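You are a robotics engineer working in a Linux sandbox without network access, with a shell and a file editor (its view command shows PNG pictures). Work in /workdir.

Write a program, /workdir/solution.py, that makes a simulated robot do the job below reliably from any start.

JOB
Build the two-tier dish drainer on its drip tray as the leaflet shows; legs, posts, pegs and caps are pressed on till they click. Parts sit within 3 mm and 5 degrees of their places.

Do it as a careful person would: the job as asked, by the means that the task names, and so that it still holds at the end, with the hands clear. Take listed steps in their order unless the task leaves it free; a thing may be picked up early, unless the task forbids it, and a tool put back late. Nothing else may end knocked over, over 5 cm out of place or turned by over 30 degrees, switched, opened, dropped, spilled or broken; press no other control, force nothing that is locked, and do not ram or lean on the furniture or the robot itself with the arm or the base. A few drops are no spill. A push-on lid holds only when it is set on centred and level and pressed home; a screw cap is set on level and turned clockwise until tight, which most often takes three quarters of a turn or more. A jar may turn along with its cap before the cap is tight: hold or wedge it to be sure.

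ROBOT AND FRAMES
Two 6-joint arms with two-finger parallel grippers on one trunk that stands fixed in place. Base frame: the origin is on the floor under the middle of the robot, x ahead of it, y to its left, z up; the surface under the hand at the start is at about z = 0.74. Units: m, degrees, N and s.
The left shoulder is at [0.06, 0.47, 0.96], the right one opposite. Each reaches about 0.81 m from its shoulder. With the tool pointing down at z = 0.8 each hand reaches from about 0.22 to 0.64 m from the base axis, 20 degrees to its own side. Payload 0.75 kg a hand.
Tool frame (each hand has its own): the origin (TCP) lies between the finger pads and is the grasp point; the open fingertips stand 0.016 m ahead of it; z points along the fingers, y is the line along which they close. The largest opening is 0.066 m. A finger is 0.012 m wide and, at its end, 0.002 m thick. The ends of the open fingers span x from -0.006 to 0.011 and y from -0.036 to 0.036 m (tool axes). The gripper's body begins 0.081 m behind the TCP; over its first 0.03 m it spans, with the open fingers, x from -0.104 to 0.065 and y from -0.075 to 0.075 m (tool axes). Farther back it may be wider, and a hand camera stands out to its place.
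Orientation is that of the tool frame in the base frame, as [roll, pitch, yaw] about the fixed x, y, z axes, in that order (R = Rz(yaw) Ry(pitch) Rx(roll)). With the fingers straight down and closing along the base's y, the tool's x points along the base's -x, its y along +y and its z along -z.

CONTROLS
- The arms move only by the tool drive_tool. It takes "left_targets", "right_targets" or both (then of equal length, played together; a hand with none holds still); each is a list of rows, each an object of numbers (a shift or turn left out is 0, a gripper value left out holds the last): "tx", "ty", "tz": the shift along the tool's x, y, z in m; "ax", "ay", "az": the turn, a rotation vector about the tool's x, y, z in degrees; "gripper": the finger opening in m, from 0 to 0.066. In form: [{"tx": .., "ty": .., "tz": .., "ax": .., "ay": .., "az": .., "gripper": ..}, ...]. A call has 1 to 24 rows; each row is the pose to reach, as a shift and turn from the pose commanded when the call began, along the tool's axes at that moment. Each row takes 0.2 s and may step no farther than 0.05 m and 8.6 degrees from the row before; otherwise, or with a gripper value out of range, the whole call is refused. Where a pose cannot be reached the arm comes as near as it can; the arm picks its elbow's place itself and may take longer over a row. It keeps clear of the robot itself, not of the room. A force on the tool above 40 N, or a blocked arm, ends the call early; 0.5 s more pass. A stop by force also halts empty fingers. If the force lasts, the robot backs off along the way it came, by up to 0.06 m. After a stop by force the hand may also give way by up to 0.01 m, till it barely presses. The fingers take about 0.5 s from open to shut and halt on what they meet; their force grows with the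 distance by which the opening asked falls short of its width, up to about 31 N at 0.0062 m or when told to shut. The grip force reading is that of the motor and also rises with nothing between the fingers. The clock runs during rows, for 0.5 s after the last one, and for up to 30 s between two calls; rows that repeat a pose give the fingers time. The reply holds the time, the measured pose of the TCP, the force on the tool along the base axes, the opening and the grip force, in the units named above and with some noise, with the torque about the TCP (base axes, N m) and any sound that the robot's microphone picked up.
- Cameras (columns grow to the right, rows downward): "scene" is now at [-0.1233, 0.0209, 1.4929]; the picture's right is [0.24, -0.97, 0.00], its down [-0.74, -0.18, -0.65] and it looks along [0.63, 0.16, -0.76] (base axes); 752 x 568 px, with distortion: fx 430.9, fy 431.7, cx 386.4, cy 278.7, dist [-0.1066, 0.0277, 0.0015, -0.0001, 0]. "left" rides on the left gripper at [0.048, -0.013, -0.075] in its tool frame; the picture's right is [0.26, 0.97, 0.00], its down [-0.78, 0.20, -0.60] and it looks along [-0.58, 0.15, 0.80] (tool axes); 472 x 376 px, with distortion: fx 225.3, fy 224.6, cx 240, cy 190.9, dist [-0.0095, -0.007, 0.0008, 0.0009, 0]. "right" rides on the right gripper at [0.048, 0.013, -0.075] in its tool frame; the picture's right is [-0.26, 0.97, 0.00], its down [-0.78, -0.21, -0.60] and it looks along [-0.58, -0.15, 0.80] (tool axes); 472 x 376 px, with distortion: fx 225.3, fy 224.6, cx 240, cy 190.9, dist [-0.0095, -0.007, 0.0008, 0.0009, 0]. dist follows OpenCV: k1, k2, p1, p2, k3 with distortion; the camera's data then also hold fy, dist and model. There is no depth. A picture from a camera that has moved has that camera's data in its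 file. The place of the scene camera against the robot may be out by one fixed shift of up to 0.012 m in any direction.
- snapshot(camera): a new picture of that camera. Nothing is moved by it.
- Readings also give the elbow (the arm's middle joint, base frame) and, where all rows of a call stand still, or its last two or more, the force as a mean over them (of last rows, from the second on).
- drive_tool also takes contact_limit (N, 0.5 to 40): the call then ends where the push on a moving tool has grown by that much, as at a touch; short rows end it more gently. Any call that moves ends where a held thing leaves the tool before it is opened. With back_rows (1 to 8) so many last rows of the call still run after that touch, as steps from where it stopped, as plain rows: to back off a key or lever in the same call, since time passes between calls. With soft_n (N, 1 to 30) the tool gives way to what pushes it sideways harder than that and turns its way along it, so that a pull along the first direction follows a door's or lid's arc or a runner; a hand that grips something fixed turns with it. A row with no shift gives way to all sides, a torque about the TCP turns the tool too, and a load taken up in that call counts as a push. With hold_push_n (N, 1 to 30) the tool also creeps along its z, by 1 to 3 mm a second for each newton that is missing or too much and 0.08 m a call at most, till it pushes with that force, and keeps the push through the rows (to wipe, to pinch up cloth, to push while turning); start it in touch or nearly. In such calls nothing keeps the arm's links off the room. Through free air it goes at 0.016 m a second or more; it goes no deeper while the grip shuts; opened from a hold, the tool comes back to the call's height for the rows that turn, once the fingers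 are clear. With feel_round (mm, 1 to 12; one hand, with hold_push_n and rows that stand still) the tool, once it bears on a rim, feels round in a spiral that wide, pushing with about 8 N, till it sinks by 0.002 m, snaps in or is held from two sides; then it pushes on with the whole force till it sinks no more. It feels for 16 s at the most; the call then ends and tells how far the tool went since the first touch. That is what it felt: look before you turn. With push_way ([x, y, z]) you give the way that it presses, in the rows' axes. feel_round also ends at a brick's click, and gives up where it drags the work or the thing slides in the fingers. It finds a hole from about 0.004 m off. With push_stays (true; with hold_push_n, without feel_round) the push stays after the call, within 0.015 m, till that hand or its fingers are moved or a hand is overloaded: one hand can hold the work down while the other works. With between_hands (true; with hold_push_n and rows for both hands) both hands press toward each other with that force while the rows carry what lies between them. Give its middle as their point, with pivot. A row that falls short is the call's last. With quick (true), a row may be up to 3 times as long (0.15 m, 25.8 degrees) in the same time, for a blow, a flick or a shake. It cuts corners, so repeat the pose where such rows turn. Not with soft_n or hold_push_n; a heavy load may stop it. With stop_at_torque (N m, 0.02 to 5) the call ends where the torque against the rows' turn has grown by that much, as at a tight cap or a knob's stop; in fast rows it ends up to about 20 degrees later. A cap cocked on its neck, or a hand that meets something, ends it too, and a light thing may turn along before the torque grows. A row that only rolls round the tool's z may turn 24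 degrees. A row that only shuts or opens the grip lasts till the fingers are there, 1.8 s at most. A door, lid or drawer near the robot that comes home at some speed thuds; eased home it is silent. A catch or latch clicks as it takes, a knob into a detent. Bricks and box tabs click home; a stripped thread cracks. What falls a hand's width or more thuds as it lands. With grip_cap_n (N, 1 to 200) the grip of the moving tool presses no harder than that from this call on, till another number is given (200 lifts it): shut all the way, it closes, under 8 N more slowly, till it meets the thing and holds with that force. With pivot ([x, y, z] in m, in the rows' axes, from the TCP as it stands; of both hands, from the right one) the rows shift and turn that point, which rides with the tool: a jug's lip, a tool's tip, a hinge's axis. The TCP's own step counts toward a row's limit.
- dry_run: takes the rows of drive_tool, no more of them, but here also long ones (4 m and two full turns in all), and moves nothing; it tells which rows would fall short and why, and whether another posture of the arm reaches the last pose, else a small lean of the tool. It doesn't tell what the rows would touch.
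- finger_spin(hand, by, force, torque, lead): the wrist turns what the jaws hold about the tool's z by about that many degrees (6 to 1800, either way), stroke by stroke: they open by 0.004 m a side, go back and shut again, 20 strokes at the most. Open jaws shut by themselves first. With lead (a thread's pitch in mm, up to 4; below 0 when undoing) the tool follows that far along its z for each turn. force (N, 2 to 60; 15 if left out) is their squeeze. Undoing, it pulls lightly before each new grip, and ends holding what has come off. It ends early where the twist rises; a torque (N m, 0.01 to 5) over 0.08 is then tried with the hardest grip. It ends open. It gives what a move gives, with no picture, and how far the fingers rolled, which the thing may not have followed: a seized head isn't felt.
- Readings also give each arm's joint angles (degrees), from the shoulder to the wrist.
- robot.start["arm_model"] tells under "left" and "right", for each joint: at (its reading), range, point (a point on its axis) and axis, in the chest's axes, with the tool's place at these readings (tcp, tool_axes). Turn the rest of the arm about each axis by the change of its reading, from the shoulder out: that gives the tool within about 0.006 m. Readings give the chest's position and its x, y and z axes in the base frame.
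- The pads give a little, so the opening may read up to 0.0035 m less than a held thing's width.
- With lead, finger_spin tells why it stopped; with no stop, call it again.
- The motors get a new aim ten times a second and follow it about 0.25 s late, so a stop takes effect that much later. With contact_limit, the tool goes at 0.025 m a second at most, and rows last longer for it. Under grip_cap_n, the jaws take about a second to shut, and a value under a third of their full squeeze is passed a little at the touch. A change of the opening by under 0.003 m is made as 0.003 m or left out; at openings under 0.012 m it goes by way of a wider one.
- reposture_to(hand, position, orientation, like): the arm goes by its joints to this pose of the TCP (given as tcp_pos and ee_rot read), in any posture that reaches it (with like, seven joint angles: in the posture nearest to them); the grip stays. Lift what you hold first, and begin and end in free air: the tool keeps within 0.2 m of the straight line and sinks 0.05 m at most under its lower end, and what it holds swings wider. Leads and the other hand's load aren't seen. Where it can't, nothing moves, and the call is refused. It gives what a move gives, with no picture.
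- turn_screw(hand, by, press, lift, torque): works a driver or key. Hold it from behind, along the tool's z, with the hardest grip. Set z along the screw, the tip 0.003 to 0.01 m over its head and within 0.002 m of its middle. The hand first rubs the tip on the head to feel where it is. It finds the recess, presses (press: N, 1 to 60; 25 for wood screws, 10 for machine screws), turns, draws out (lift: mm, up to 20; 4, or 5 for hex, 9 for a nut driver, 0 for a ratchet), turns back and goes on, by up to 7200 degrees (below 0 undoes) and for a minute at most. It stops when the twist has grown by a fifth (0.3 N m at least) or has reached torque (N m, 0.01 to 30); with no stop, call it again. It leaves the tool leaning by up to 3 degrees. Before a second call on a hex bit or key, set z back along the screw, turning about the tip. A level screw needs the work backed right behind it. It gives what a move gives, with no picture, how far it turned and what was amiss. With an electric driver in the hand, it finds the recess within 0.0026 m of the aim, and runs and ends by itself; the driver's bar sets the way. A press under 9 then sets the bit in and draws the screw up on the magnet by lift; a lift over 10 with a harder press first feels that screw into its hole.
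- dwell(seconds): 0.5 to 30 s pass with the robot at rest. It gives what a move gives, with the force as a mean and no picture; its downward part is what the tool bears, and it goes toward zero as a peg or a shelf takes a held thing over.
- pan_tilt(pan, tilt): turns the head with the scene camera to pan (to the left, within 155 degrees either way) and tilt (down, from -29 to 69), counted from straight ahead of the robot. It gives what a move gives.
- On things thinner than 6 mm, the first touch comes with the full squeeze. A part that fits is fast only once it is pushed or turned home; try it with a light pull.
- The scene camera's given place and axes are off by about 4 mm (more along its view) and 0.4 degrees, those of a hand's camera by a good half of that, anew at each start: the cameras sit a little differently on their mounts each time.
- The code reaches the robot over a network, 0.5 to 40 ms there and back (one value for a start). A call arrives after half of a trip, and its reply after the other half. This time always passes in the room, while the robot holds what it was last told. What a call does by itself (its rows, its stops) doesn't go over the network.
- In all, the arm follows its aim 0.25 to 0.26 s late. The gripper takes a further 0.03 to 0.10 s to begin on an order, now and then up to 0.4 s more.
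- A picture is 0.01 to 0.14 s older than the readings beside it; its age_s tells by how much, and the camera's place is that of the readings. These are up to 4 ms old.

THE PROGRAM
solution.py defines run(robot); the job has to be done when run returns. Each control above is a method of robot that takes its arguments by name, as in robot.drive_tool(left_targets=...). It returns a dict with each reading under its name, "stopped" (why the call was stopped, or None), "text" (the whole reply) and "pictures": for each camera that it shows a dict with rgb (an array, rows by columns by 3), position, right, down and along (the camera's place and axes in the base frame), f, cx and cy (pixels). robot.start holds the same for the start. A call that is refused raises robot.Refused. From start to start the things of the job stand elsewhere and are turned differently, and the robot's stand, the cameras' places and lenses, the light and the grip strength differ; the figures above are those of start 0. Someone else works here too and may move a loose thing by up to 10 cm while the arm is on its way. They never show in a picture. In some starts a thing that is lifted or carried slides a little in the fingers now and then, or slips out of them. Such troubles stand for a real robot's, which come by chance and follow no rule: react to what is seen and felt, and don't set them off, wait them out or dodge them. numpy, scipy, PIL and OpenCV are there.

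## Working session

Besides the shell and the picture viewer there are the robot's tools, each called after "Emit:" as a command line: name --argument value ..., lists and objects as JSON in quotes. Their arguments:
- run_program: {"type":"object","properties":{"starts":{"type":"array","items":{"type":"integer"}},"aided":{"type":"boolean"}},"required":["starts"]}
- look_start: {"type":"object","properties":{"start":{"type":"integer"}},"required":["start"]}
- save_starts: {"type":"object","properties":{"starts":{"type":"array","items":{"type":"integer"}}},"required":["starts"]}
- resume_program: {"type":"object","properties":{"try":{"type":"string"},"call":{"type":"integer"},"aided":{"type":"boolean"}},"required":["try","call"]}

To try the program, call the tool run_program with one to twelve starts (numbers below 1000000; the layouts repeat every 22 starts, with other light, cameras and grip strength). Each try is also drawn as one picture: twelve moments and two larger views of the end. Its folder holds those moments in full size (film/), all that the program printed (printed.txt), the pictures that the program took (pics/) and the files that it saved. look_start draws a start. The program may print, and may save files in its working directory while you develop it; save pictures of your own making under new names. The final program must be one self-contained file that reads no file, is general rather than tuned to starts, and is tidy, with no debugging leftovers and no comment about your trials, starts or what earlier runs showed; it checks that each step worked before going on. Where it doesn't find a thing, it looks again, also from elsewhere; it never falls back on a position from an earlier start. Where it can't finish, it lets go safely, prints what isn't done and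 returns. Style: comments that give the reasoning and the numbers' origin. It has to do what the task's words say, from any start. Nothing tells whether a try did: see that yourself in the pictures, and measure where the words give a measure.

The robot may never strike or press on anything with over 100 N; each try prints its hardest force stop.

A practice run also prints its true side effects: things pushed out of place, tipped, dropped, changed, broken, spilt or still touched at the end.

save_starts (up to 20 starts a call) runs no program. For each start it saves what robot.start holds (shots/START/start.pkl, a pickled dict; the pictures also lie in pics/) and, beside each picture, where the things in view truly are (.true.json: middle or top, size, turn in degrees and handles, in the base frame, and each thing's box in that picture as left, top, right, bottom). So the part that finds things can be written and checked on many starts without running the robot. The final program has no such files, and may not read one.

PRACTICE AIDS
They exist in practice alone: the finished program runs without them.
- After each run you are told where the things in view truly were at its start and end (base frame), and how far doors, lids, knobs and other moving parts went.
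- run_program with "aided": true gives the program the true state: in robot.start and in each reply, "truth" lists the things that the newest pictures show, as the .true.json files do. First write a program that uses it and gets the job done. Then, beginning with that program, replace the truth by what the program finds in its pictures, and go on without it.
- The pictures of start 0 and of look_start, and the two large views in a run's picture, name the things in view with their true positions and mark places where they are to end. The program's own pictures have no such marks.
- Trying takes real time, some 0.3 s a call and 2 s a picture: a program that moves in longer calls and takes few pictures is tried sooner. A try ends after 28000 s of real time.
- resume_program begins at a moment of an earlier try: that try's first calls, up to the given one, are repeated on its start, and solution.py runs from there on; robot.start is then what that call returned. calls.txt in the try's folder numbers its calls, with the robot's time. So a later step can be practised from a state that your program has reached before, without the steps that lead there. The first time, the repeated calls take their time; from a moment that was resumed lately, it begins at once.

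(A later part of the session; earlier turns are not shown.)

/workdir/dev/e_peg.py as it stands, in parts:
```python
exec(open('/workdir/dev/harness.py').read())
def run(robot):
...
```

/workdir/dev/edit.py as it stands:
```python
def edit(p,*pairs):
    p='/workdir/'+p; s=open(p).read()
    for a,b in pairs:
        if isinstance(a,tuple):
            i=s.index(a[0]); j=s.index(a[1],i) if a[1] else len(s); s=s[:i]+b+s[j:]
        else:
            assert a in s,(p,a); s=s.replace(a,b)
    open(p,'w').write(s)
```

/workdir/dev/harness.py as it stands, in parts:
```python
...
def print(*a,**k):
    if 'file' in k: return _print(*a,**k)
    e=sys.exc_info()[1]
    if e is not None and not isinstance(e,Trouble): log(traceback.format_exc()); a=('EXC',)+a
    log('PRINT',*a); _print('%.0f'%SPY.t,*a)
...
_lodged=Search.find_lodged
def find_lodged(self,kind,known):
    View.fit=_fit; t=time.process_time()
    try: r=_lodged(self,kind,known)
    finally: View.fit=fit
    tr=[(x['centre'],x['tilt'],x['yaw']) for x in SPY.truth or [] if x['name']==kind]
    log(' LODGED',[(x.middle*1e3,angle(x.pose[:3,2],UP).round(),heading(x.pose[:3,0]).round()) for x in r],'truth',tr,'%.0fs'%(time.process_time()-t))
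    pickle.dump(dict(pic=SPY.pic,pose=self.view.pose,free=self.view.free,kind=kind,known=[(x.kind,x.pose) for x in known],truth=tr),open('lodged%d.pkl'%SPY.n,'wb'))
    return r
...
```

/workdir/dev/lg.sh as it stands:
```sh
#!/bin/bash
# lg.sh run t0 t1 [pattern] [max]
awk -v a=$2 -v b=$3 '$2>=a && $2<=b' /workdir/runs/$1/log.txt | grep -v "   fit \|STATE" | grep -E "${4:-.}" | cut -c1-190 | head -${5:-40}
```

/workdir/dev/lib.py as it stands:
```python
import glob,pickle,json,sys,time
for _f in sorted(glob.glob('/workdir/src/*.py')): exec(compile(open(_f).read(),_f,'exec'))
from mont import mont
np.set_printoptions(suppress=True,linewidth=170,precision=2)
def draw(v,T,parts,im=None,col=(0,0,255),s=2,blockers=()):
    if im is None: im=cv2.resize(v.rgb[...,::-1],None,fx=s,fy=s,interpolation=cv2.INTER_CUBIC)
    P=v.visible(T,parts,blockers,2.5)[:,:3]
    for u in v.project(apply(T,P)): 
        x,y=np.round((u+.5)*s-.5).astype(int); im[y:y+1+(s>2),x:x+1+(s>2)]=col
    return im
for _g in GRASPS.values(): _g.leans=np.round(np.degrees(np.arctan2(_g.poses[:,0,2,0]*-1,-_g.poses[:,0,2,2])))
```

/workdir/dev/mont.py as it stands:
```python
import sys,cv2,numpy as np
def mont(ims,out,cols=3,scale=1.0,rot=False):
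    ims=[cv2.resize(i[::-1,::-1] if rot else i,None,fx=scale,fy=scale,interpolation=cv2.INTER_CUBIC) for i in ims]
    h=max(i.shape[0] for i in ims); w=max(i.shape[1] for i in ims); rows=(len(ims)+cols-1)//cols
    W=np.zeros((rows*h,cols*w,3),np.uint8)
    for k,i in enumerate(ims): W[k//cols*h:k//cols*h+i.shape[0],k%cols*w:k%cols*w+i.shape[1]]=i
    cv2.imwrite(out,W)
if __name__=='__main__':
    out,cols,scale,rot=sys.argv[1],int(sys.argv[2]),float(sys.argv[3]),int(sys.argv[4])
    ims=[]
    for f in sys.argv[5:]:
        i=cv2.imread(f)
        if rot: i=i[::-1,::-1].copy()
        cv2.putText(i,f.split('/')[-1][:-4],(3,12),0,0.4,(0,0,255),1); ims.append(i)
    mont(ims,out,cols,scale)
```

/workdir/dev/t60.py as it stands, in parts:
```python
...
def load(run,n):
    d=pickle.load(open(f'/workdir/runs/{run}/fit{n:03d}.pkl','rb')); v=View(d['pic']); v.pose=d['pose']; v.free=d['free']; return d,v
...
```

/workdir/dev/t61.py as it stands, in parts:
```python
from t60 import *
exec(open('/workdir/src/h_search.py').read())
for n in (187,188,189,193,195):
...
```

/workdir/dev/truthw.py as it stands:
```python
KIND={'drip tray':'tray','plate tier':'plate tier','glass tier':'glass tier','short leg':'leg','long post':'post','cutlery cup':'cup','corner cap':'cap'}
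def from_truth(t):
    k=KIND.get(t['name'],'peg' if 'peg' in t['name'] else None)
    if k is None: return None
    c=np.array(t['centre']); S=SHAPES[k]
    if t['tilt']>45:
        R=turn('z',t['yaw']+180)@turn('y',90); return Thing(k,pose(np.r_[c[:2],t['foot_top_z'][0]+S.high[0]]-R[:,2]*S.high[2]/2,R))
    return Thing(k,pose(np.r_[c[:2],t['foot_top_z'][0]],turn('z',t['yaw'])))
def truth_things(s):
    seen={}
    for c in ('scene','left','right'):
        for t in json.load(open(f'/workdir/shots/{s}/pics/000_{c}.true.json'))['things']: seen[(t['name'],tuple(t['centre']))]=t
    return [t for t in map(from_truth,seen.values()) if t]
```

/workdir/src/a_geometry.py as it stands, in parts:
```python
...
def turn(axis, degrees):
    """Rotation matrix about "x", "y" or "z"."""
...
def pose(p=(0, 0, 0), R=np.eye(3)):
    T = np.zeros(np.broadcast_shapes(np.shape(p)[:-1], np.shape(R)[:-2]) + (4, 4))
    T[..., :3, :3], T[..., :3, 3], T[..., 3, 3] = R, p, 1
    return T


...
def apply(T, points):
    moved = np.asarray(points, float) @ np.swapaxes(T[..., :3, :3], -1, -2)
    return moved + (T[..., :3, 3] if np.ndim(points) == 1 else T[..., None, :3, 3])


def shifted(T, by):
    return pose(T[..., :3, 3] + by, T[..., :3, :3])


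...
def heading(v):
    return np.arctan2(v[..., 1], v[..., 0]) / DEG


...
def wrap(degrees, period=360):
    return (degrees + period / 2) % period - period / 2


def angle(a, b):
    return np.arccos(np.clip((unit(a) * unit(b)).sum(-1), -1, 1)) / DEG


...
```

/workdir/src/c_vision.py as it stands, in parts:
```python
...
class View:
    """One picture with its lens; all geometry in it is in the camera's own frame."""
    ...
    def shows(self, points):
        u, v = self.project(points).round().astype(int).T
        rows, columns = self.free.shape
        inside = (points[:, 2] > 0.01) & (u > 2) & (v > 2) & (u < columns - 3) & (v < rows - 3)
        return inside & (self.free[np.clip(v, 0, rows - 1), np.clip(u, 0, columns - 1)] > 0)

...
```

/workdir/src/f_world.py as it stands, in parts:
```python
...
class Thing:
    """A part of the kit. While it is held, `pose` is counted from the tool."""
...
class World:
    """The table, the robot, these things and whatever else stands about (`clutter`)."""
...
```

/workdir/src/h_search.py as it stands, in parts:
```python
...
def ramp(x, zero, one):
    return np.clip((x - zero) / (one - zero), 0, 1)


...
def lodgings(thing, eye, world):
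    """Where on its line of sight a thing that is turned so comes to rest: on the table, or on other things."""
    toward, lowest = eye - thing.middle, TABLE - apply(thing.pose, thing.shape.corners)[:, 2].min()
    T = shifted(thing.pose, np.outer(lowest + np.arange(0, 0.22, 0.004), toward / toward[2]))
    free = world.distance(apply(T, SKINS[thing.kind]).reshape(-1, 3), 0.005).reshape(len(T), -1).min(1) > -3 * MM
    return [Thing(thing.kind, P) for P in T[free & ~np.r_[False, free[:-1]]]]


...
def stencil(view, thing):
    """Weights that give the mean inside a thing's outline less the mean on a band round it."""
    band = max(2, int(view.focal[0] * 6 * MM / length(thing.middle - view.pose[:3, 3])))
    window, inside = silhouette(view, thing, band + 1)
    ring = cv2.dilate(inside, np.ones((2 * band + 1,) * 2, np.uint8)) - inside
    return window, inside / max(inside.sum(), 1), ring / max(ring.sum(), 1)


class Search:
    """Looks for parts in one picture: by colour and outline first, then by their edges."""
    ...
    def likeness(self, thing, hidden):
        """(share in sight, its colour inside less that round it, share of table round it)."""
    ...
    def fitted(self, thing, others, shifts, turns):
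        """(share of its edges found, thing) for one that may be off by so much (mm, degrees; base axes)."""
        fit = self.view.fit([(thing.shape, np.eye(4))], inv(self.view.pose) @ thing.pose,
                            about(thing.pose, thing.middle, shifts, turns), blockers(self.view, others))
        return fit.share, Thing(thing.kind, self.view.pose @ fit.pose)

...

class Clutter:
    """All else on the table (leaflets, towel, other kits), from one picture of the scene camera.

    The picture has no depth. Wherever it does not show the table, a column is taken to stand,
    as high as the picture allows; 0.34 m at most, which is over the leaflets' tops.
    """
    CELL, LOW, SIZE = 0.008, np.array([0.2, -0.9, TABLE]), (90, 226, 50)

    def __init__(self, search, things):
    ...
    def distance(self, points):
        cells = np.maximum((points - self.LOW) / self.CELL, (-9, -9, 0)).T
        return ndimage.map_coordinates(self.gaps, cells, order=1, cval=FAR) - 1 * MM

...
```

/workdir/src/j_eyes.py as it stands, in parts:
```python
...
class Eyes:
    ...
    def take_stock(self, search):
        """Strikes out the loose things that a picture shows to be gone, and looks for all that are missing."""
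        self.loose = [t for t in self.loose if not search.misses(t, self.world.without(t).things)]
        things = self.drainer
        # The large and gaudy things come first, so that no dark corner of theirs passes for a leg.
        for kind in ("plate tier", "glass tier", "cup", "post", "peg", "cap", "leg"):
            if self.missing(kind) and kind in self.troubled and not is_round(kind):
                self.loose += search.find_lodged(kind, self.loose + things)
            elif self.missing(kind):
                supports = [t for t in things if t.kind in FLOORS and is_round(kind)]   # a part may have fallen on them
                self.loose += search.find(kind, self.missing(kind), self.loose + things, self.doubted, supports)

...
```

```bash
cd /workdir/dev; cat > t62.py <<'EOF'
from lib import *
slopes = [turn("z", way) @ turn("y", tilt) @ turn("z", -way) for tilt, step in ((0, 360), (14, 90), (30, 45)) for way in range(0, 360, step)]
def loadl(f):
    d=pickle.load(open(f,'rb')); v=View(d['pic']); v.pose=d['pose']; v.free=d['free']; return d,v,[Thing(*k) for k in d['known']]
if __name__=='__main__':
  for r,ns in (('401',(399,401,403,422)),('402',(399,401,403,420,424)),('405',(427,429,431,449,453))):
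    for n in ns:
        d,v,known=loadl(f'/workdir/runs/033_start{r}/lodged{n}.pkl'); S=Search(v); kind=d['kind']; t0=time.time()
        seat=[t for t in known if t.kind=='tray'][0].pose@STEPS[kind][0]
        fits=[]
        for R in slopes:
            T=seat@pose(R=R); T=shifted(T,(seat[2,3]+0.01-apply(T,np.c_[CORNERS*MM,np.zeros(4)])[:,2].max())*UP)
            fits.append(S.fitted(Thing(kind,T),known,(15,15,8),(5,5,8)))
        fits.sort(key=lambda f:-f[0]); print(r,n,d['truth'],'%.1fs'%(time.time()-t0),[round(f[0],2) for f in fits[:6]])
        s,t=fits[0]; w,ins,ring=stencil(v,t)
        print('    ',t.middle*1e3,angle(t.pose[:3,2],UP).round(),heading(t.pose[:3,0]).round(),'colour %.2f inside %.2f'%(S.likeness(t,v.free==0)[1],(S.paint[kind][w]*ins).sum()),'sunk %.0f'%(World(known).distance(apply(t.pose,SKINS[kind])).min()*1e3),[x.middle*1e3 for x in lodgings(t,v.pose[:3,3],World(known))])
EOF
python t62.py | sed 's/np.float64//g; s/array//g'
```

```text
401 399 [([0.49, 0.001, 0.926], 0, -93.0)] 2.2s [(0.75), (0.75), (0.74), (0.74), (0.56), (0.54)]
     [492.32  -2.24 927.68] 1.0 -93.0 colour 0.47 inside 0.94 sunk -1 [([673.33,  -3.1 , 761.98]), ([494.18,  -2.25, 925.98])]
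401 401 [([0.49, 0.001, 0.926], 0, -93.0)] 2.1s [(0.75), (0.75), (0.75), (0.73), (0.59), (0.56)]
     [491.82  -1.62 927.93] 1.0 -93.0 colour 0.48 inside 0.93 sunk -1 [([674.75, -12.32, 762.1 ]), ([493.83,  -1.73, 926.1 ])]
401 403 [([0.49, 0.001, 0.926], 0, -93.0)] 2.2s [(0.77), (0.77), (0.77), (0.77), (0.77), (0.54)]
     [492.32  -2.94 927.93] 0.0 -93.0 colour 0.44 inside 0.94 sunk -2 [([676.74,   6.04, 761.59]), ([494.93,  -2.81, 925.59]), ([486.06,  -3.25, 933.59])]
401 422 [([0.49, 0.001, 0.926], 0, -93.0)] 2.1s [(0.74), (0.74), (0.74), (0.74), (0.74), (0.64)]
     [492.    -2.18 927.94] 1.0 -93.0 colour 0.52 inside 0.94 sunk -1 [([672.93,  -3.1 , 762.29]), ([493.8 ,  -2.19, 926.29])]
402 399 [([0.495, -0.121, 0.882], 34, -96.0)] 2.3s [(0.74), (0.5), (0.47), (0.44), (0.43), (0.42)]
     [ 495.35 -121.1   883.33] 34.0 -96.0 colour 0.52 inside 0.85 sunk -6 [([ 506.64, -123.29,  872.26]), ([ 461.76, -114.6 ,  916.26]), ([ 429.13, -108.28,  948.26])]
402 401 [([0.495, -0.121, 0.882], 34, -96.0)] 2.3s [(0.76), (0.76), (0.75), (0.53), (0.47), (0.41)]
     [ 495.56 -120.83  884.52] 34.0 -96.0 colour 0.52 inside 0.82 sunk -7 [([ 504.46, -123.07,  875.93]), ([ 458.94, -111.62,  919.93]), ([409.29, -99.12, 967.93]), ([396.88, -95.99, 979.93])]
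402 403 [([0.495, -0.121, 0.882], 34, -96.0)] 2.4s [(0.74), (0.74), (0.74), (0.58), (0.47), (0.44)]
     [ 496.65 -121.87  882.71] 34.0 -96.0 colour 0.52 inside 0.87 sunk -6 [([ 503.91, -122.81,  875.71]), ([ 462.41, -117.44,  915.71])]
402 420 [([0.495, -0.121, 0.882], 34, -96.0)] 2.2s [(0.73), (0.73), (0.73), (0.58), (0.49), (0.49)]
     [ 496.21 -121.22  883.27] 34.0 -96.0 colour 0.52 inside 0.85 sunk -7 [([ 507.51, -123.39,  872.22]), ([ 462.55, -114.74,  916.22]), ([ 429.85, -108.45,  948.22])]
402 424 [([0.495, -0.121, 0.882], 34, -96.0)] 2.1s [(0.76), (0.76), (0.5), (0.48), (0.45), (0.41)]
     [ 495.67 -120.75  884.49] 34.0 -96.0 colour 0.53 inside 0.82 sunk -7 [([ 508.56, -123.99,  872.05]), ([ 458.85, -111.5 ,  920.05]), ([404.99, -97.97, 972.05]), ([396.71, -95.89, 980.05])]
405 427 [([0.495, -0.003, 0.879], 31, 85.0)] 2.4s [(0.62), (0.62), (0.46), (0.38), (0.36), (0.33)]
     [493.19   3.65 881.09] 31.0 -95.0 colour 0.46 inside 0.89 sunk -1 [([497.2 ,   3.69, 877.1 ]), ([449.02,   3.26, 925.1 ]), ([440.99,   3.19, 933.1 ])]
405 429 [([0.495, -0.003, 0.879], 31, 85.0)] 2.6s [(0.62), (0.62), (0.4), (0.37), (0.33), (0.29)]
     [493.95   3.27 880.94] 31.0 -95.0 colour 0.48 inside 0.88 sunk -1 [([526.04,   1.69, 849.36]), ([497.59,   3.09, 877.36]), ([424.43,   6.69, 949.36]), ([416.3 ,   7.09, 957.36])]
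405 431 [([0.495, -0.003, 0.879], 31, 85.0)] 2.6s [(0.65), (0.65), (0.43), (0.43), (0.39), (0.31)]
     [494.24   2.91 882.67] 31.0 -95.0 colour 0.46 inside 0.88 sunk -1 [([503.06,   3.5 , 874.05]), ([474.41,   1.57, 902.05])]
405 449 [([0.495, -0.003, 0.879], 31, 85.0)] 2.4s [(0.62), (0.61), (0.61), (0.42), (0.37), (0.35)]
     [493.07   3.36 882.94] 31.0 -95.0 colour 0.47 inside 0.89 sunk -1 [([501.45,   3.45, 874.63]), ([465.22,   3.08, 910.63]), ([453.14,   2.96, 922.63])]
405 453 [([0.495, -0.003, 0.879], 31, 85.0)] 2.2s [(0.61), (0.61), (0.4), (0.39), (0.32), (0.32)]
     [494.37   3.4  881.53] 31.0 -95.0 colour 0.47 inside 0.88 sunk -1 [([525.46,   1.9 , 850.98]), ([505.11,   2.88, 870.98]), ([423.67,   6.81, 950.98]), ([415.53,   7.2 , 958.98])]
```

```bash
cd /workdir/dev; cat > e.py <<'EOF'
from edit import edit
edit('src/h_search.py',
(('''    def find_lodged(''','''class Clutter'''),'''    def find_lodged(self, kind, known, seat):
        """A list with the tier of this kind that has fallen, and may lie aslant on anything, or an empty one."""
        eye, world, hidden = self.view.pose[:3, 3], World(known), self.view.free == 0
        slopes = pose(R=[turn("z", way) @ turn("y", tilt) @ turn("z", -way)
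                         for tilt, step in ((0, 360), (14, 90), (30, 45)) for way in range(0, 360, step)])
        patches = sorted(((self.likeness(t, hidden)[1], t) for _, t in self.patches(kind, hidden, TABLE, on_table)),
                         key=lambda p: -p[0])
        starts = [[way for T in thing.pose @ slopes for way in lodgings(Thing(kind, T), eye, world)]
                  for colour, thing in patches[:2] if colour > 0.15]
        # Over the drainer its colour tells little; there it may hang from its seat by an edge or a corner.
        sags = apply(slopes, np.c_[CORNERS * MM, np.zeros(4)])[..., 2].max(1) - 10 * MM
        starts.append([Thing(kind, T) for T in shifted(seat @ slopes, -np.outer(sags, UP))])
        best = [(0.95, [])]   # right fits score 1.05 to 1.5
        for ways in starts:
            fits = sorted((self.fitted(way, known, (14, 14, 7), (5, 5, 8)) for way in ways), key=lambda f: -f[0])
            # Its slope shows well, its distance poorly: that follows from what it has to rest on.
            for resting in [t for share, seen in fits[:2] if share > 0.4 for t in lodgings(seen, eye, world)]:
                share, resting = self.fitted(resting, known, (4, 4, 4), (2, 2, 2))
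                in_sight, colour, _ = self.likeness(resting, hidden)
                best.append((share + colour * ramp(in_sight, 0, 0.4), [resting]))
        return max(best, key=lambda b: b[0])[1]


'''))
edit('src/j_eyes.py',('search.find_lodged(kind, self.loose + things)','search.find_lodged(kind, self.loose + things, self.calibration.tray @ STEPS[kind][0])'))
edit('dev/harness.py',('def find_lodged(self,kind,known):','def find_lodged(self,kind,known,seat):'),('_lodged(self,kind,known)\n','_lodged(self,kind,known,seat)\n'))
EOF
python e.py; cat > t63.py <<'EOF'
from t62 import *
import sys
for f in sorted(glob.glob('/workdir/runs/033_start*/lodged*.pkl'))[int(sys.argv[1])::2]:
    d,v,known=loadl(f); kind=d['kind']; t0=time.time(); S=Search(v)
    if v.rgb.shape[0]>500 and int(f.split('lodged')[1][:-4])%3: continue
    r=S.find_lodged(kind,known,[t for t in known if t.kind=='tray'][0].pose@STEPS[kind][0])
    s=''
    if r: t=r[0]; s='%s %.0f %.0f sh %.2f col %.2f'%((t.middle-d['truth'][0][0])*1e3,angle(t.pose[:3,2],UP)-d['truth'][0][1],wrap(heading(t.pose[:3,0])-d['truth'][0][2],180),S.fitted(t,known,(1,1,1),(1,1,1))[0],S.likeness(t,v.free==0)[1])
    print(f[23:-4],'scene' if v.rgb.shape[0]>500 else 'hand',s,'%.0fs'%(time.time()-t0),flush=True)
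EOF
(timeout 500 python t63.py 0 > /tmp/a.txt &  timeout 500 python t63.py 1 > /tmp/b.txt; wait); cat /tmp/a.txt /tmp/b.txt | sort | awk 'NF>3{print} NF<=3{n[$2]++} END{for(k in n) print "none",k,n[k]}'
```

```text
401/lodged399 scene [ 3.01 -3.27  1.02] 1 0 sh 0.75 col 0.47 14s
401/lodged421 hand [ 2.02 -3.34  0.15] 0 0 sh 0.68 col 0.48 4s
401/lodged426 scene [ 2.06 -2.62  1.92] 0 0 sh 0.76 col 0.47 13s
401/lodged437 hand [ 0.84 -2.6  -1.02] 1 -0 sh 0.65 col 0.64 13s
402/lodged399 scene [ 1.72 -0.5  -0.03] -0 1 sh 0.74 col 0.53 5s
402/lodged420 scene [ 2.82 -0.69 -0.37] -0 1 sh 0.73 col 0.52 4s
402/lodged426 scene [ 2.74 -1.08 -0.4 ] -0 0 sh 0.72 col 0.52 9s
402/lodged443 hand [ 1.35 -0.87  0.25] -1 0 sh 0.72 col 0.27 16s
402/lodged459 scene [ 3.14 -0.9  -0.69] -0 1 sh 0.73 col 0.52 4s
402/lodged471 hand [-0.11 -1.32 -0.24] 0 -0 sh 0.78 col 0.65 7s
402/lodged479 hand [ 0.08 -0.93 -0.33] -0 1 sh 0.76 col 0.56 17s
402/lodged480 scene [ 0.64 -0.21  1.25] 0 1 sh 0.73 col 0.63 11s
405/lodged429 scene [ 2.07  5.82 -1.25] -0 1 sh 0.62 col 0.48 8s
405/lodged440 hand [-1.32  6.88 -0.17] 0 -0 sh 0.69 col 0.60 11s
405/lodged453 scene [0.11 6.31 1.75] 0 0 sh 0.62 col 0.47 8s
405/lodged463 hand [0.79 6.61 2.04] 0 -0 sh 0.77 col 0.32 7s
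405/lodged467 hand [-0.19  7.17 -0.3 ] 1 -0 sh 0.70 col 0.60 15s
405/lodged485 hand [ 0.48  7.59 -0.5 ] 0 -0 sh 0.80 col 0.71 14s
405/lodged492 scene [ 3.49  5.89 -1.77] -1 1 sh 0.65 col 0.46 8s
405/lodged501 hand [-0.12  6.9  -0.59] 0 -0 sh 0.71 col 0.55 12s
405/lodged510 hand [ 3.23 11.71 -7.84] 2 -2 sh 0.87 col 0.71 13s
405/lodged519 scene [ 2.04  5.91 -1.46] -1 1 sh 0.62 col 0.46 9s
405/lodged542 hand [0.76 6.97 0.19] 0 0 sh 0.54 col 0.55 15s
405/lodged543 scene [ 1.67  5.82 -1.03] -1 1 sh 0.63 col 0.46 10s
405/lodged549 scene [1.87 5.82 0.32] -0 0 sh 0.66 col 0.46 9s
405/lodged558 hand [-0.12  6.94 -0.55] 0 -0 sh 0.72 col 0.48 10s
405/lodged569 hand [-1.3   6.86 -0.18] 0 0 sh 0.72 col 0.66 11s
405/lodged579 hand [-230.32 -174.81  -68.13] 11 -8 sh 0.85 col 0.28 10s
405/lodged585 scene [-1.17  6.55  2.59] 0 0 sh 0.64 col 0.45 11s
405/lodged597 hand [ 50.66 -47.58  24.78] 6 86 sh 0.80 col 0.53 13s
405/lodged600 scene [-2.26  6.66  3.26] 1 -0 sh 0.64 col 0.45 11s
405/lodged623 hand [ 0.8   7.23 -0.72] 1 0 sh 0.67 col 0.65 13s
405/lodged628 hand [-28.76   3.31  51.43] -17 -5 sh 0.74 col 0.67 11s
405/lodged645 scene [-0.2   6.29  1.23] 0 1 sh 0.63 col 0.44 9s
405/lodged669 scene [-6.22  6.51  6.41] 1 0 sh 0.67 col 0.41 13s
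405/lodged696 scene [-5.88  6.92  6.58] 1 0 sh 0.62 col 0.44 7s
none hand 46
```

```bash
cd /workdir/dev; cat > e.py <<'EOF'
from edit import edit
edit('src/h_search.py',
('''                in_sight, colour, _ = self.likeness(resting, hidden)
                best.append((share + colour * ramp(in_sight, 0, 0.4), [resting]))
''','''                if self.view.shows(apply(inv(self.view.pose) @ resting.pose, SKINS[kind])).mean() > 0.7:
                    best.append((share + self.likeness(resting, hidden)[1], [resting]))
'''))
EOF
python e.py
```

```text
(no output)
```

Emit:
run_program --starts '[405,406,407,408,409,410]' --aided true

```text
start 405: the program ran to its end; ended at 900 s after 476 calls; force stops 0; side effects: none; picture: runs/034_start405/film.png
truly, at the start (base frame, m): drip tray middle [0.49, -0.03, 0.751], turned -90.0 degrees; cutlery cup middle [0.621, -0.375, 0.783], turned -43.0 degrees; plate tier middle [0.386, 0.341, 0.761], turned 2.0 degrees; glass tier middle [0.367, -0.374, 0.761], turned -67.0 degrees; short leg middle [0.622, -0.186, 0.75], turned -15.0 degrees; long post middle [0.649, 0.294, 0.801], turned -95.0 degrees; corner cap middle [0.392, 0.168, 0.751], turned 156.0 degrees; short leg middle [0.357, 0.007, 0.75], turned 119.0 degrees; long post middle [0.644, 0.236, 0.801], turned -95.0 degrees; corner cap middle [0.284, -0.098, 0.751], turned 166.0 degrees; short leg middle [0.28, 0.125, 0.75], turned -10.0 degrees; long post middle [0.638, 0.178, 0.801], turned -95.0 degrees; corner cap middle [0.337, -0.052, 0.751], turned -7.0 degrees; short leg middle [0.445, 0.215, 0.75], turned 114.0 degrees; long post middle [0.633, 0.121, 0.801], turned -95.0 degrees; corner cap middle [0.293, 0.041,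 0.751], turned 27.0 degrees
truly, at the end (base frame, m): drip tray middle [0.488, -0.031, 0.751], turned -90.0 degrees; cutlery cup middle [0.488, -0.155, 0.789], turned 11.0 degrees; plate tier middle [0.487, 0.005, 0.801], turned -90.0 degrees; glass tier middle [0.487, 0.004, 0.926], turned 90.0 degrees; short leg middle [0.552, -0.106, 0.771], turned -111.0 degrees; long post middle [0.422, 0.115, 0.864], turned -95.0 degrees; corner cap middle [0.392, 0.168, 0.751], turned 156.0 degrees; short leg middle [0.422, -0.105, 0.771], turned 152.0 degrees; long post middle [0.422, -0.105, 0.864], turned -149.0 degrees; corner cap middle [0.284, -0.098, 0.751], turned 166.0 degrees; short leg middle [0.553, 0.114, 0.771], turned -174.0 degrees; long post middle [0.552, 0.115, 0.864], turned -88.0 degrees; corner cap middle [0.337, -0.052, 0.751], turned -7.0 degrees; short leg middle [0.423, 0.115, 0.771], turned 51.0 degrees; long post middle [0.552, -0.105, 0.864], turned -146.0 degrees; corner cap middle [0.293, 0.041, 0.751], turned 27.0 degrees
658 Looking the work over: the glass tier slipped out of the right hand
900 built 11 of 18, cpu 149

start 406: the program ran to its end; ended at 779 s after 446 calls; force stops 0; side effects: none; picture: runs/034_start406/film.png
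truly, at the start (base frame, m): drip tray middle [0.502, -0.125, 0.751], turned -90.0 degrees; cutlery cup middle [0.741, -0.359, 0.783], turned -137.0 degrees; plate tier middle [0.426, 0.228, 0.761], turned 114.0 degrees; glass tier middle [0.433, -0.579, 0.761], turned 87.0 degrees; short leg middle [0.358, -0.128, 0.75], turned 29.0 degrees; long post middle [0.596, 0.275, 0.801], turned -93.0 degrees; corner cap middle [0.329, -0.194, 0.751], turned -108.0 degrees; short leg middle [0.646, -0.193, 0.75], turned -169.0 degrees; long post middle [0.593, 0.217, 0.801], turned -93.0 degrees; corner cap middle [0.324, -0.259, 0.751], turned 136.0 degrees; short leg middle [0.296, -0.095, 0.75], turned 88.0 degrees; long post middle [0.59, 0.159, 0.801], turned -93.0 degrees; corner cap middle [0.342, -0.023, 0.751], turned -56.0 degrees; short leg middle [0.324, -0.32, 0.75], turned -53.0 degrees; long post middle [0.586, 0.101, 0.801], turned -93.0 degrees; corner cap middle [0.35, -0.375, 0.751], turned -150.0 degrees
truly, at the end (base frame, m): drip tray middle [0.501, -0.125, 0.751], turned -90.0 degrees; cutlery cup middle [0.499, -0.249, 0.789], turned -58.0 degrees; plate tier middle [0.5, -0.09, 0.801], turned 90.0 degrees; glass tier middle [0.5, -0.09, 0.926], turned 90.0 degrees; short leg middle [0.566, 0.02, 0.771], turned -122.0 degrees; long post middle [0.565, -0.2, 0.864], turned 67.0 degrees; corner cap middle [0.329, -0.194, 0.751], turned -108.0 degrees; short leg middle [0.565, -0.2, 0.771], turned 139.0 degrees; long post middle [0.436, 0.021, 0.864], turned -114.0 degrees; corner cap middle [0.324, -0.259, 0.751], turned 136.0 degrees; short leg middle [0.435, -0.2, 0.771], turned 151.0 degrees; long post middle [0.435, -0.199, 0.864],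 turned -93.0 degrees; corner cap middle [0.342, -0.023, 0.751], turned -56.0 degrees; short leg middle [0.436, 0.02, 0.771], turned -158.0 degrees; long post middle [0.566, 0.02, 0.864], turned -126.0 degrees; corner cap middle [0.35, -0.375, 0.751], turned -150.0 degrees
779 built 11 of 18, cpu 84

start 407: the program ran to its end; ended at 1088 s after 541 calls; force stops 0; side effects: none; picture: runs/034_start407/film.png
truly, at the start (base frame, m): drip tray middle [0.492, -0.12, 0.751], turned -89.0 degrees; cutlery cup middle [0.695, -0.474, 0.783], turned -45.0 degrees; plate tier middle [0.432, 0.188, 0.761], turned -90.0 degrees; glass tier middle [0.386, -0.527, 0.761], turned -103.0 degrees; short leg middle [0.634, -0.151, 0.75], turned 47.0 degrees; long post middle [0.58, 0.289, 0.801], turned -94.0 degrees; corner cap middle [0.359, -0.35, 0.751], turned -125.0 degrees; short leg middle [0.647, 0.059, 0.75], turned 38.0 degrees; long post middle [0.576, 0.231, 0.801], turned -94.0 degrees; corner cap middle [0.359, -0.143, 0.751], turned -93.0 degrees; short leg middle [0.315, 0.14, 0.75], turned 17.0 degrees; long post middle [0.572, 0.173, 0.801], turned -94.0 degrees; corner cap middle [0.357, -0.092, 0.751], turned 17.0 degrees; short leg middle [0.279, 0.031, 0.75], turned 6.0 degrees; long post middle [0.568, 0.115, 0.801], turned -94.0 degrees; corner cap middle [0.288, -0.318, 0.751], turned -30.0 degrees
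truly, at the end (base frame, m): drip tray middle [0.794, -0.671, 0.751], turned -61.0 degrees; cutlery cup middle [0.923, -0.816, 0.783], turned -75.0 degrees; plate tier middle [0.68, -0.486, 0.786], turned -67.0 degrees; glass tier middle [0.386, -0.527, 0.761], turned -103.0 degrees; short leg middle [0.887, -0.704, 0.771], turned -160.0 degrees; long post middle [0.58, 0.289, 0.801], turned -94.0 degrees; corner cap middle [0.359, -0.35, 0.751], turned -125.0 degrees; short leg middle [0.779, -0.512, 0.771], turned 148.0 degrees; long post middle [0.576, 0.231, 0.801], turned -94.0 degrees; corner cap middle [0.359, -0.143, 0.751], turned -93.0 degrees; short leg middle [0.666, -0.576, 0.771], turned -158.0 degrees; long post middle [0.572, 0.173, 0.801], turned -94.0 degrees; corner cap middle [0.357, -0.092, 0.751], turned 17.0 degrees; short leg middle [0.774, -0.768, 0.771], turned -177.0 degrees; long post middle [0.28, 0.152, 0.751], turned -30.0 degrees; corner cap middle [0.288, -0.318, 0.751], turned -30.0 degrees
132 Looking the work over: the leg is not where it was
468 Looking the work over: the left hand has no room
715 Looking the work over: the plate tier slipped out of the left hand
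750 Looking the work over: the plate tier slipped out of the left hand
790 Looking the work over: the plate tier slipped out of the right hand
834 Looking the work over: the plate tier slipped out of the right hand
881 Looking the work over: the plate tier slipped out of the right hand
953 Looking the work over: the plate tier has not stayed on its seat
976 Looking the work over: the plate tier is not where it was
997 Looking the work over: the plate tier is not where it was
1018 Looking the work over: the plate tier is not where it was
1041 Looking the work over: the plate tier is not where it was
1062 Looking the work over: the plate tier is not where it was
1082 Looking the work over: the plate tier is not where it was
1088 built 4 of 18, cpu 228

start 408: the program ran to its end; ended at 1029 s after 557 calls; force stops 0; side effects: none; picture: runs/034_start408/film.png
truly, at the start (base frame, m): drip tray middle [0.54, -0.13, 0.751], turned -90.0 degrees; cutlery cup middle [0.648, -0.356, 0.783], turned -133.0 degrees; plate tier middle [0.502, 0.193, 0.761], turned -90.0 degrees; glass tier middle [0.501, -0.583, 0.761], turned -46.0 degrees; short leg middle [0.338, 0.037, 0.75], turned 163.0 degrees; long post middle [0.671, 0.289, 0.801], turned -97.0 degrees; corner cap middle [0.346, -0.283, 0.751], turned 113.0 degrees; short leg middle [0.409, -0.082, 0.75], turned -124.0 degrees; long post middle [0.664, 0.231, 0.801], turned -97.0 degrees; corner cap middle [0.397, 0.015, 0.751], turned 114.0 degrees; short leg middle [0.382, 0.159, 0.75], turned -148.0 degrees; long post middle [0.657, 0.174, 0.801], turned -97.0 degrees; corner cap middle [0.316, -0.139, 0.751], turned -125.0 degrees; short leg middle [0.379, -0.192, 0.75], turned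 -102.0 degrees; long post middle [0.65, 0.116, 0.801], turned -97.0 degrees; corner cap middle [0.346, -0.405, 0.751], turned -12.0 degrees
truly, at the end (base frame, m): drip tray middle [0.531, -0.132, 0.751], turned -90.0 degrees; cutlery cup middle [0.533, -0.257, 0.789], turned -77.0 degrees; plate tier middle [0.531, -0.097, 0.801], turned -89.0 degrees; glass tier middle [0.53, -0.097, 0.926], turned 91.0 degrees; short leg middle [0.465, 0.013, 0.771], turned 168.0 degrees; long post middle [0.597, -0.206, 0.864], turned 63.0 degrees; corner cap middle [0.346, -0.283, 0.751], turned 113.0 degrees; short leg middle [0.597, -0.206, 0.771], turned 164.0 degrees; long post middle [0.467, -0.207, 0.864], turned -3.0 degrees; corner cap middle [0.397, 0.015, 0.751], turned 114.0 degrees; short leg middle [0.595, 0.014, 0.771], turned 169.0 degrees; long post middle [0.465, 0.013, 0.864], turned -133.0 degrees; corner cap middle [0.316, -0.139, 0.751], turned -125.0 degrees; short leg middle [0.467, -0.207, 0.771], turned 180.0 degrees; long post middle [0.595, 0.014, 0.864], turned -121.0 degrees; corner cap middle [0.346, -0.405, 0.751], turned -12.0 degrees
467 Looking the work over: the plate tier slipped out of the left hand
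507 Looking the work over: the plate tier slipped out of the right hand
553 Looking the work over: the plate tier slipped out of the right hand
1029 built 11 of 18, cpu 128

start 409: the program ran to its end; ended at 1718 s after 777 calls; force stops 0; side effects: none; picture: runs/034_start409/film.png
truly, at the start (base frame, m): drip tray middle [0.49, -0.08, 0.751], turned -90.0 degrees; cutlery cup middle [0.654, -0.413, 0.783], turned -113.0 degrees; plate tier middle [0.383, 0.241, 0.761], turned -104.0 degrees; glass tier middle [0.382, -0.394, 0.761], turned 177.0 degrees; short leg middle [0.336, -0.031, 0.75], turned -71.0 degrees; long post middle [0.579, 0.336, 0.801], turned -95.0 degrees; corner cap middle [0.638, -0.132, 0.751], turned -100.0 degrees; short leg middle [0.626, -0.033, 0.75], turned 68.0 degrees; long post middle [0.574, 0.278, 0.801], turned -95.0 degrees; corner cap middle [0.58, -0.348, 0.751], turned -22.0 degrees; short leg middle [0.308, -0.095, 0.75], turned 122.0 degrees; long post middle [0.569, 0.22, 0.801], turned -95.0 degrees; corner cap middle [0.285, 0.007, 0.751], turned 157.0 degrees; short leg middle [0.314, -0.175, 0.75], turned 13.0 degrees; long post middle [0.563, 0.163, 0.801], turned -95.0 degrees; corner cap middle [0.606, -0.18, 0.751], turned -52.0 degrees
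truly, at the end (base frame, m): drip tray middle [0.497, -0.086, 0.751], turned -88.0 degrees; cutlery cup middle [0.501, -0.212, 0.789], turned -66.0 degrees; plate tier middle [0.495, -0.051, 0.801], turned 92.0 degrees; glass tier middle [0.5, -0.151, 0.888], turned 110.0 degrees; long post middle [0.426, 0.057, 0.864], turned -154.0 degrees; long post middle [0.434, -0.163, 0.864], turned 174.0 degrees; corner cap middle [0.58, -0.348, 0.751], turned -22.0 degrees; short leg middle [0.426, 0.056, 0.771], turned -150.0 degrees; long post middle [0.564, -0.159, 0.864], turned -18.0 degrees; corner cap middle [0.285, 0.007, 0.751], turned 157.0 degrees; short leg middle [0.434, -0.163, 0.771], turned 171.0 degrees; long post middle [0.556, 0.061, 0.864], turned -83.0 degrees; drying peg middle [0.654, -0.246, 0.75], turned 86.0 degrees; drying peg middle [0.319, -0.247, 0.75], turned 106.0 degrees; drying peg middle [0.464, -0.551, 0.75], turned 145.0 degrees; worn tap cartridge middle [0.438, 0.71, 0.777], turned -90.0 degrees
144 Looking the work over: the cap is not where it was
404 Looking the work over: the plate tier slipped out of the left hand
813 Looking the work over: the glass tier slipped out of the right hand
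902 Looking the work over: the glass tier is not where it was
947 Looking the work over: the glass tier is not where it was
1062 Looking the work over: the glass tier is not where it was
1113 Looking the work over: the right hand does not get down to the glass tier
1235 Looking the work over: the glass tier is not where it was
1284 Looking the work over: the glass tier is not where it was
1287 Looking the work over: the left arm stopped: out of reach
1402 Looking the work over: the glass tier is not where it was
1453 Looking the work over: the glass tier is not where it was
1502 Looking the work over: the glass tier is not where it was
1550 Looking the work over: the glass tier is not where it was
1640 Looking the work over: the glass tier is not where it was
1718 built 10 of 18, cpu 434

start 410: the program ran to its end; ended at 858 s after 458 calls; force stops 0; side effects: none; picture: runs/034_start410/film.png
truly, at the start (base frame, m): drip tray middle [0.521, -0.097, 0.751], turned -94.0 degrees; cutlery cup middle [0.583, -0.621, 0.783], turned -32.0 degrees; plate tier middle [0.442, 0.23, 0.761], turned -94.0 degrees; glass tier middle [0.359, -0.44, 0.761], turned 133.0 degrees; short leg middle [0.334, -0.024, 0.75], turned 40.0 degrees; long post middle [0.62, 0.32, 0.801], turned -96.0 degrees; corner cap middle [0.307, 0.134, 0.751], turned -147.0 degrees; short leg middle [0.302, -0.189, 0.75], turned -98.0 degrees; long post middle [0.614, 0.262, 0.801], turned -96.0 degrees; corner cap middle [0.658, -0.25, 0.751], turned 117.0 degrees; short leg middle [0.32, 0.042, 0.75], turned 60.0 degrees; long post middle [0.608, 0.205, 0.801], turned -96.0 degrees; corner cap middle [0.387, -0.189, 0.751], turned 117.0 degrees; short leg middle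 [0.297, -0.088, 0.75], turned 107.0 degrees; long post middle [0.602, 0.147, 0.801], turned -96.0 degrees; corner cap middle [0.36, -0.128, 0.751], turned 39.0 degrees
truly, at the end (base frame, m): drip tray middle [0.518, -0.099, 0.751], turned -94.0 degrees; cutlery cup middle [0.51, -0.224, 0.789], turned 47.0 degrees; plate tier middle [0.52, -0.065, 0.801], turned -94.0 degrees; glass tier middle [0.52, -0.065, 0.926], turned -94.0 degrees; short leg middle [0.463, 0.05, 0.771], turned -102.0 degrees; long post middle [0.593, 0.04, 0.864], turned -92.0 degrees; corner cap middle [0.307, 0.134, 0.751], turned -147.0 degrees; short leg middle [0.448, -0.169, 0.771], turned -54.0 degrees; long post middle [0.463, 0.049, 0.864], turned -129.0 degrees; corner cap middle [0.658, -0.25, 0.751], turned 117.0 degrees; short leg middle [0.593, 0.041, 0.771], turned 170.0 degrees; long post middle [0.578, -0.179, 0.864], turned -24.0 degrees; corner cap middle [0.387, -0.189, 0.751], turned 117.0 degrees; short leg middle [0.578, -0.178, 0.771], turned 168.0 degrees; long post middle [0.448, -0.17, 0.864], turned -82.0 degrees; corner cap middle [0.36, -0.128, 0.751], turned 39.0 degrees
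394 Looking the work over: the plate tier slipped out of the left hand
432 Looking the work over: the right hand does not get down to the plate tier
858 built 11 of 18, cpu 115
```

```bash
cd /workdir; dev/lg.sh 034_start407 690 1000 . 75 | sed 's/array//g; s/np.float64//g'
```

```text
381  690.6    push 2 at [-2.  -2.8  2. ] axis [0.1 0.3] F [ 0.9 -0.3  2.1] open 19.8
382  692.4    [drive_tool] None | heard: snap
382  692.4    push 6 at [-1.6 -2.   0.5] axis [-0.2 -0.1] F [-5.3  4.6 14.5] open 19.8
383  693.6  pressed True
386  696.7  SEAT leg [-1.6 -2.5 -0.2  0.8 -0.4  0. ] truth- [-1.3  4.8 -0. ] tilt 0
387  696.7 ===== MOVE plate tier [431.  184.8 760.9] axis [0. 0. 1.] left lean -24 at [0, 67, 18] to seat [-35.   0.  40.]
389  704.0  loose [431.2 185.1 760.8] hd 101 lead 0.00 truth- [0.8 2.9 0.2] tilt 0
392  709.3  closed 3.2 off [-0.8  1.3 -0.7 -0.2 -0.1  0.2] q [-31.9  27.8 118.6 -46.7  28.4 -81.2]
394  711.3  load open 3.2 F 22 truth- [ 1.2  3.5 -0.3] tilt 1
394  711.3 INJECT drop at row 8 of 24
395  714.6    [drive_tool] left the tool | 
395  714.6 PRINT Looking the work over: the plate tier slipped out of the left hand
399  722.5  LODGED [(([446.3, 139.5, 787. ]), (13.0), (91.0))] truth [([0.446, 0.143, 0.788], 13, -89.0)] 7s
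400  722.5 ===== MOVE plate tier [446.3 139.5 787. ] axis [0.  0.2 1. ] left lean 32 at [0, 67, 18] to seat [-35.   0.  40.]
403  737.0  loose [445.3 140.3 787.8] hd 90 lead 0.00 truth- [0.7 2.7 0.2] tilt 13
408  745.4  closed 3.2 off [0.2 0.6 0.4 0.1 0.1 0.2] q [-29.8  30.4 116.6 -81.9  37.7 129.8]
410  747.2  load open 3.2 F 22 truth- [ 0.7  2.4 -0.3] tilt 12
410  747.2 INJECT drop at row 3 of 21
411  749.5    [drive_tool] left the tool | 
411  749.5 PRINT Looking the work over: the plate tier slipped out of the left hand
416  758.7  LODGED [(([442.1,  99. , 787.6]), (13.0), (89.0))] truth [([0.442, 0.102, 0.789], 13, -91.0)] 8s
417  758.7 ===== MOVE plate tier [442.1  99.  787.6] axis [0.  0.2 1. ] right lean -36 at [0, 67, 18] to seat [-35.   0.  40.]
420  774.4  loose [441.7 100.3 788.9] hd 90 lead 0.00 truth- [0.3 1.7 0.1] tilt 13
426  785.6  closed 3.2 off [-0.6  0.3  0.  -0.1  0.3 -0. ] q [ 57.2  58.3  49.1  14.8  53.6 141. ]
428  787.8  load open 3.2 F 22 truth- [ 0.5  2.4 -0.5] tilt 12
428  787.8 INJECT drop at row 5 of 17
429  790.4    [drive_tool] left the tool | 
429  790.4 PRINT Looking the work over: the plate tier slipped out of the right hand
434  799.2  LODGED [(([427.9,  76.5, 784.8]), (12.0), (90.0))] truth [([0.427, 0.079, 0.787], 12, -90.0)] 7s
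435  799.2 ===== MOVE plate tier [427.9  76.5 784.8] axis [0.  0.2 1. ] right lean -24 at [0, 67, 18] to seat [-35.   0.  40.]
438  816.9  loose [426.8  77.9 786.8] hd 88 lead 0.00 truth- [0.2 1.1 0.2] tilt 12
444  828.0  closed 3.2 off [-0.7  0.6  1.9 -0.1 -0.  -0. ] q [ 59.   59.3  45.2   7.3  65.2 146.7]
446  830.1  load open 3.4 F 22 truth- [ 0.3  2.3 -0.4] tilt 10
446  830.1 INJECT drop at row 10 of 18
447  833.8    [drive_tool] left the tool | 
447  833.8 PRINT Looking the work over: the plate tier slipped out of the right hand
451  841.4  LODGED [(([461.5, -10.6, 784.6]), (11.0), (104.0))] truth [([0.461, -0.007, 0.787], 11, -76.0)] 6s
452  841.4 ===== MOVE plate tier [461.5 -10.6 784.6] axis [0.1 0.2 1. ] right lean 24 at [0, 0, 15] to seat [-35.   0.  40.]
455  858.6  loose [459.3 -10.6 786.4] hd 73 lead 0.00 truth- [1.7 3.6 0.6] tilt 11
461  870.2  closed 2.6 off [ 0.8 -0.4  0.3  0.3 -0.2 -0.2] q [ 55.3  59.   47.7 -21.   66.4  47.1]
463  872.3  load open 2.6 F 22 truth- [ 1.4  4.  -0.6] tilt 11
465  876.4  load open 2.6 F 22 truth- [2.7 5.  0.2] tilt 1
465  876.4  load open 2.6 F 22 truth- [2.7 5.  0.2] tilt 1
466  879.3 INJECT drop at row 3 of 7
467  881.2    [drive_tool] left the tool | 
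467  881.2 PRINT Looking the work over: the plate tier slipped out of the right hand
471  888.9  LODGED [(([ 535.6, -189. ,  784.4]), (12.0), (109.0))] truth [([0.536, -0.185, 0.787], 11, -71.0)] 6s
472  888.9 ===== MOVE plate tier [ 535.6 -189.   784.4] axis [-0.   0.2  1. ] right lean 24 at [44, 0, 15] to seat [-35.   0.  40.]
474  906.6  loose [ 532.9 -189.5  785.6] hd 99 lead 0.00 truth- [3.1 4.5 1.4] tilt 11
478  913.6  closed 2.6 off [ 0.2 -0.7 -0.3  0.2 -0.1  0. ] q [ 31.7  38.   88.7 -25.8  36.4  29.1]
480  915.8  load open 2.6 F 22 truth- [3.7 4.4 0.3] tilt 10
483  923.9  load open 2.8 F 22 truth- [5.5 6.1 2.5] tilt 2
483  923.9  load open 2.8 F 22 truth- [5.5 6.1 2.5] tilt 2
490  936.5  load open 2.6 F 22 truth- [5.7 5.5 2.1] tilt 1
493  943.2    start q [-10.   53.2  54.   16.   52.8 -38.8] at [ 0.6  0.5 15.5] axis [ 0.  -0.2] F [-4.4  0.5 -2. ] open 2.6
496  945.9    push 2 at [ 0.3 -1.4  8.2] axis [0.8 0.3] F [-0.3  0.8  1.2] open 2.8
498  948.0    push 3.5 at [ 3.3  4.  -2.9] axis [-0.  -6.1] F [ 0.3 -0.1 -0.4] open 2.6
499  950.0  pressed True
502  953.3 PRINT Looking the work over: the plate tier has not stayed on its seat
505  959.1  LODGED [(([ 602.2, -445.3,  848.3]), (14.0), (114.0))] truth [([0.68, -0.486, 0.786], 12, -67.0)] 7s
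506  959.1 ===== MOVE plate tier [ 602.2 -445.3  848.3] axis [0.2 0.1 1. ] right lean -24 at [112, 0, 18] to seat [-35.   0.  40.]
508  975.8 PRINT Looking the work over: the plate tier is not where it was
511  981.4  LODGED [(([ 600.9, -445.5,  849.9]), (14.0), (114.0))] truth [([0.68, -0.486, 0.786], 12, -67.0)] 6s
512  981.4 ===== MOVE plate tier [ 600.9 -445.5  849.9] axis [0.2 0.1 1. ] right lean -24 at [112, 0, 18] to seat [-35.   0.  40.]
514  997.0 PRINT Looking the work over: the plate tier is not where it was
```

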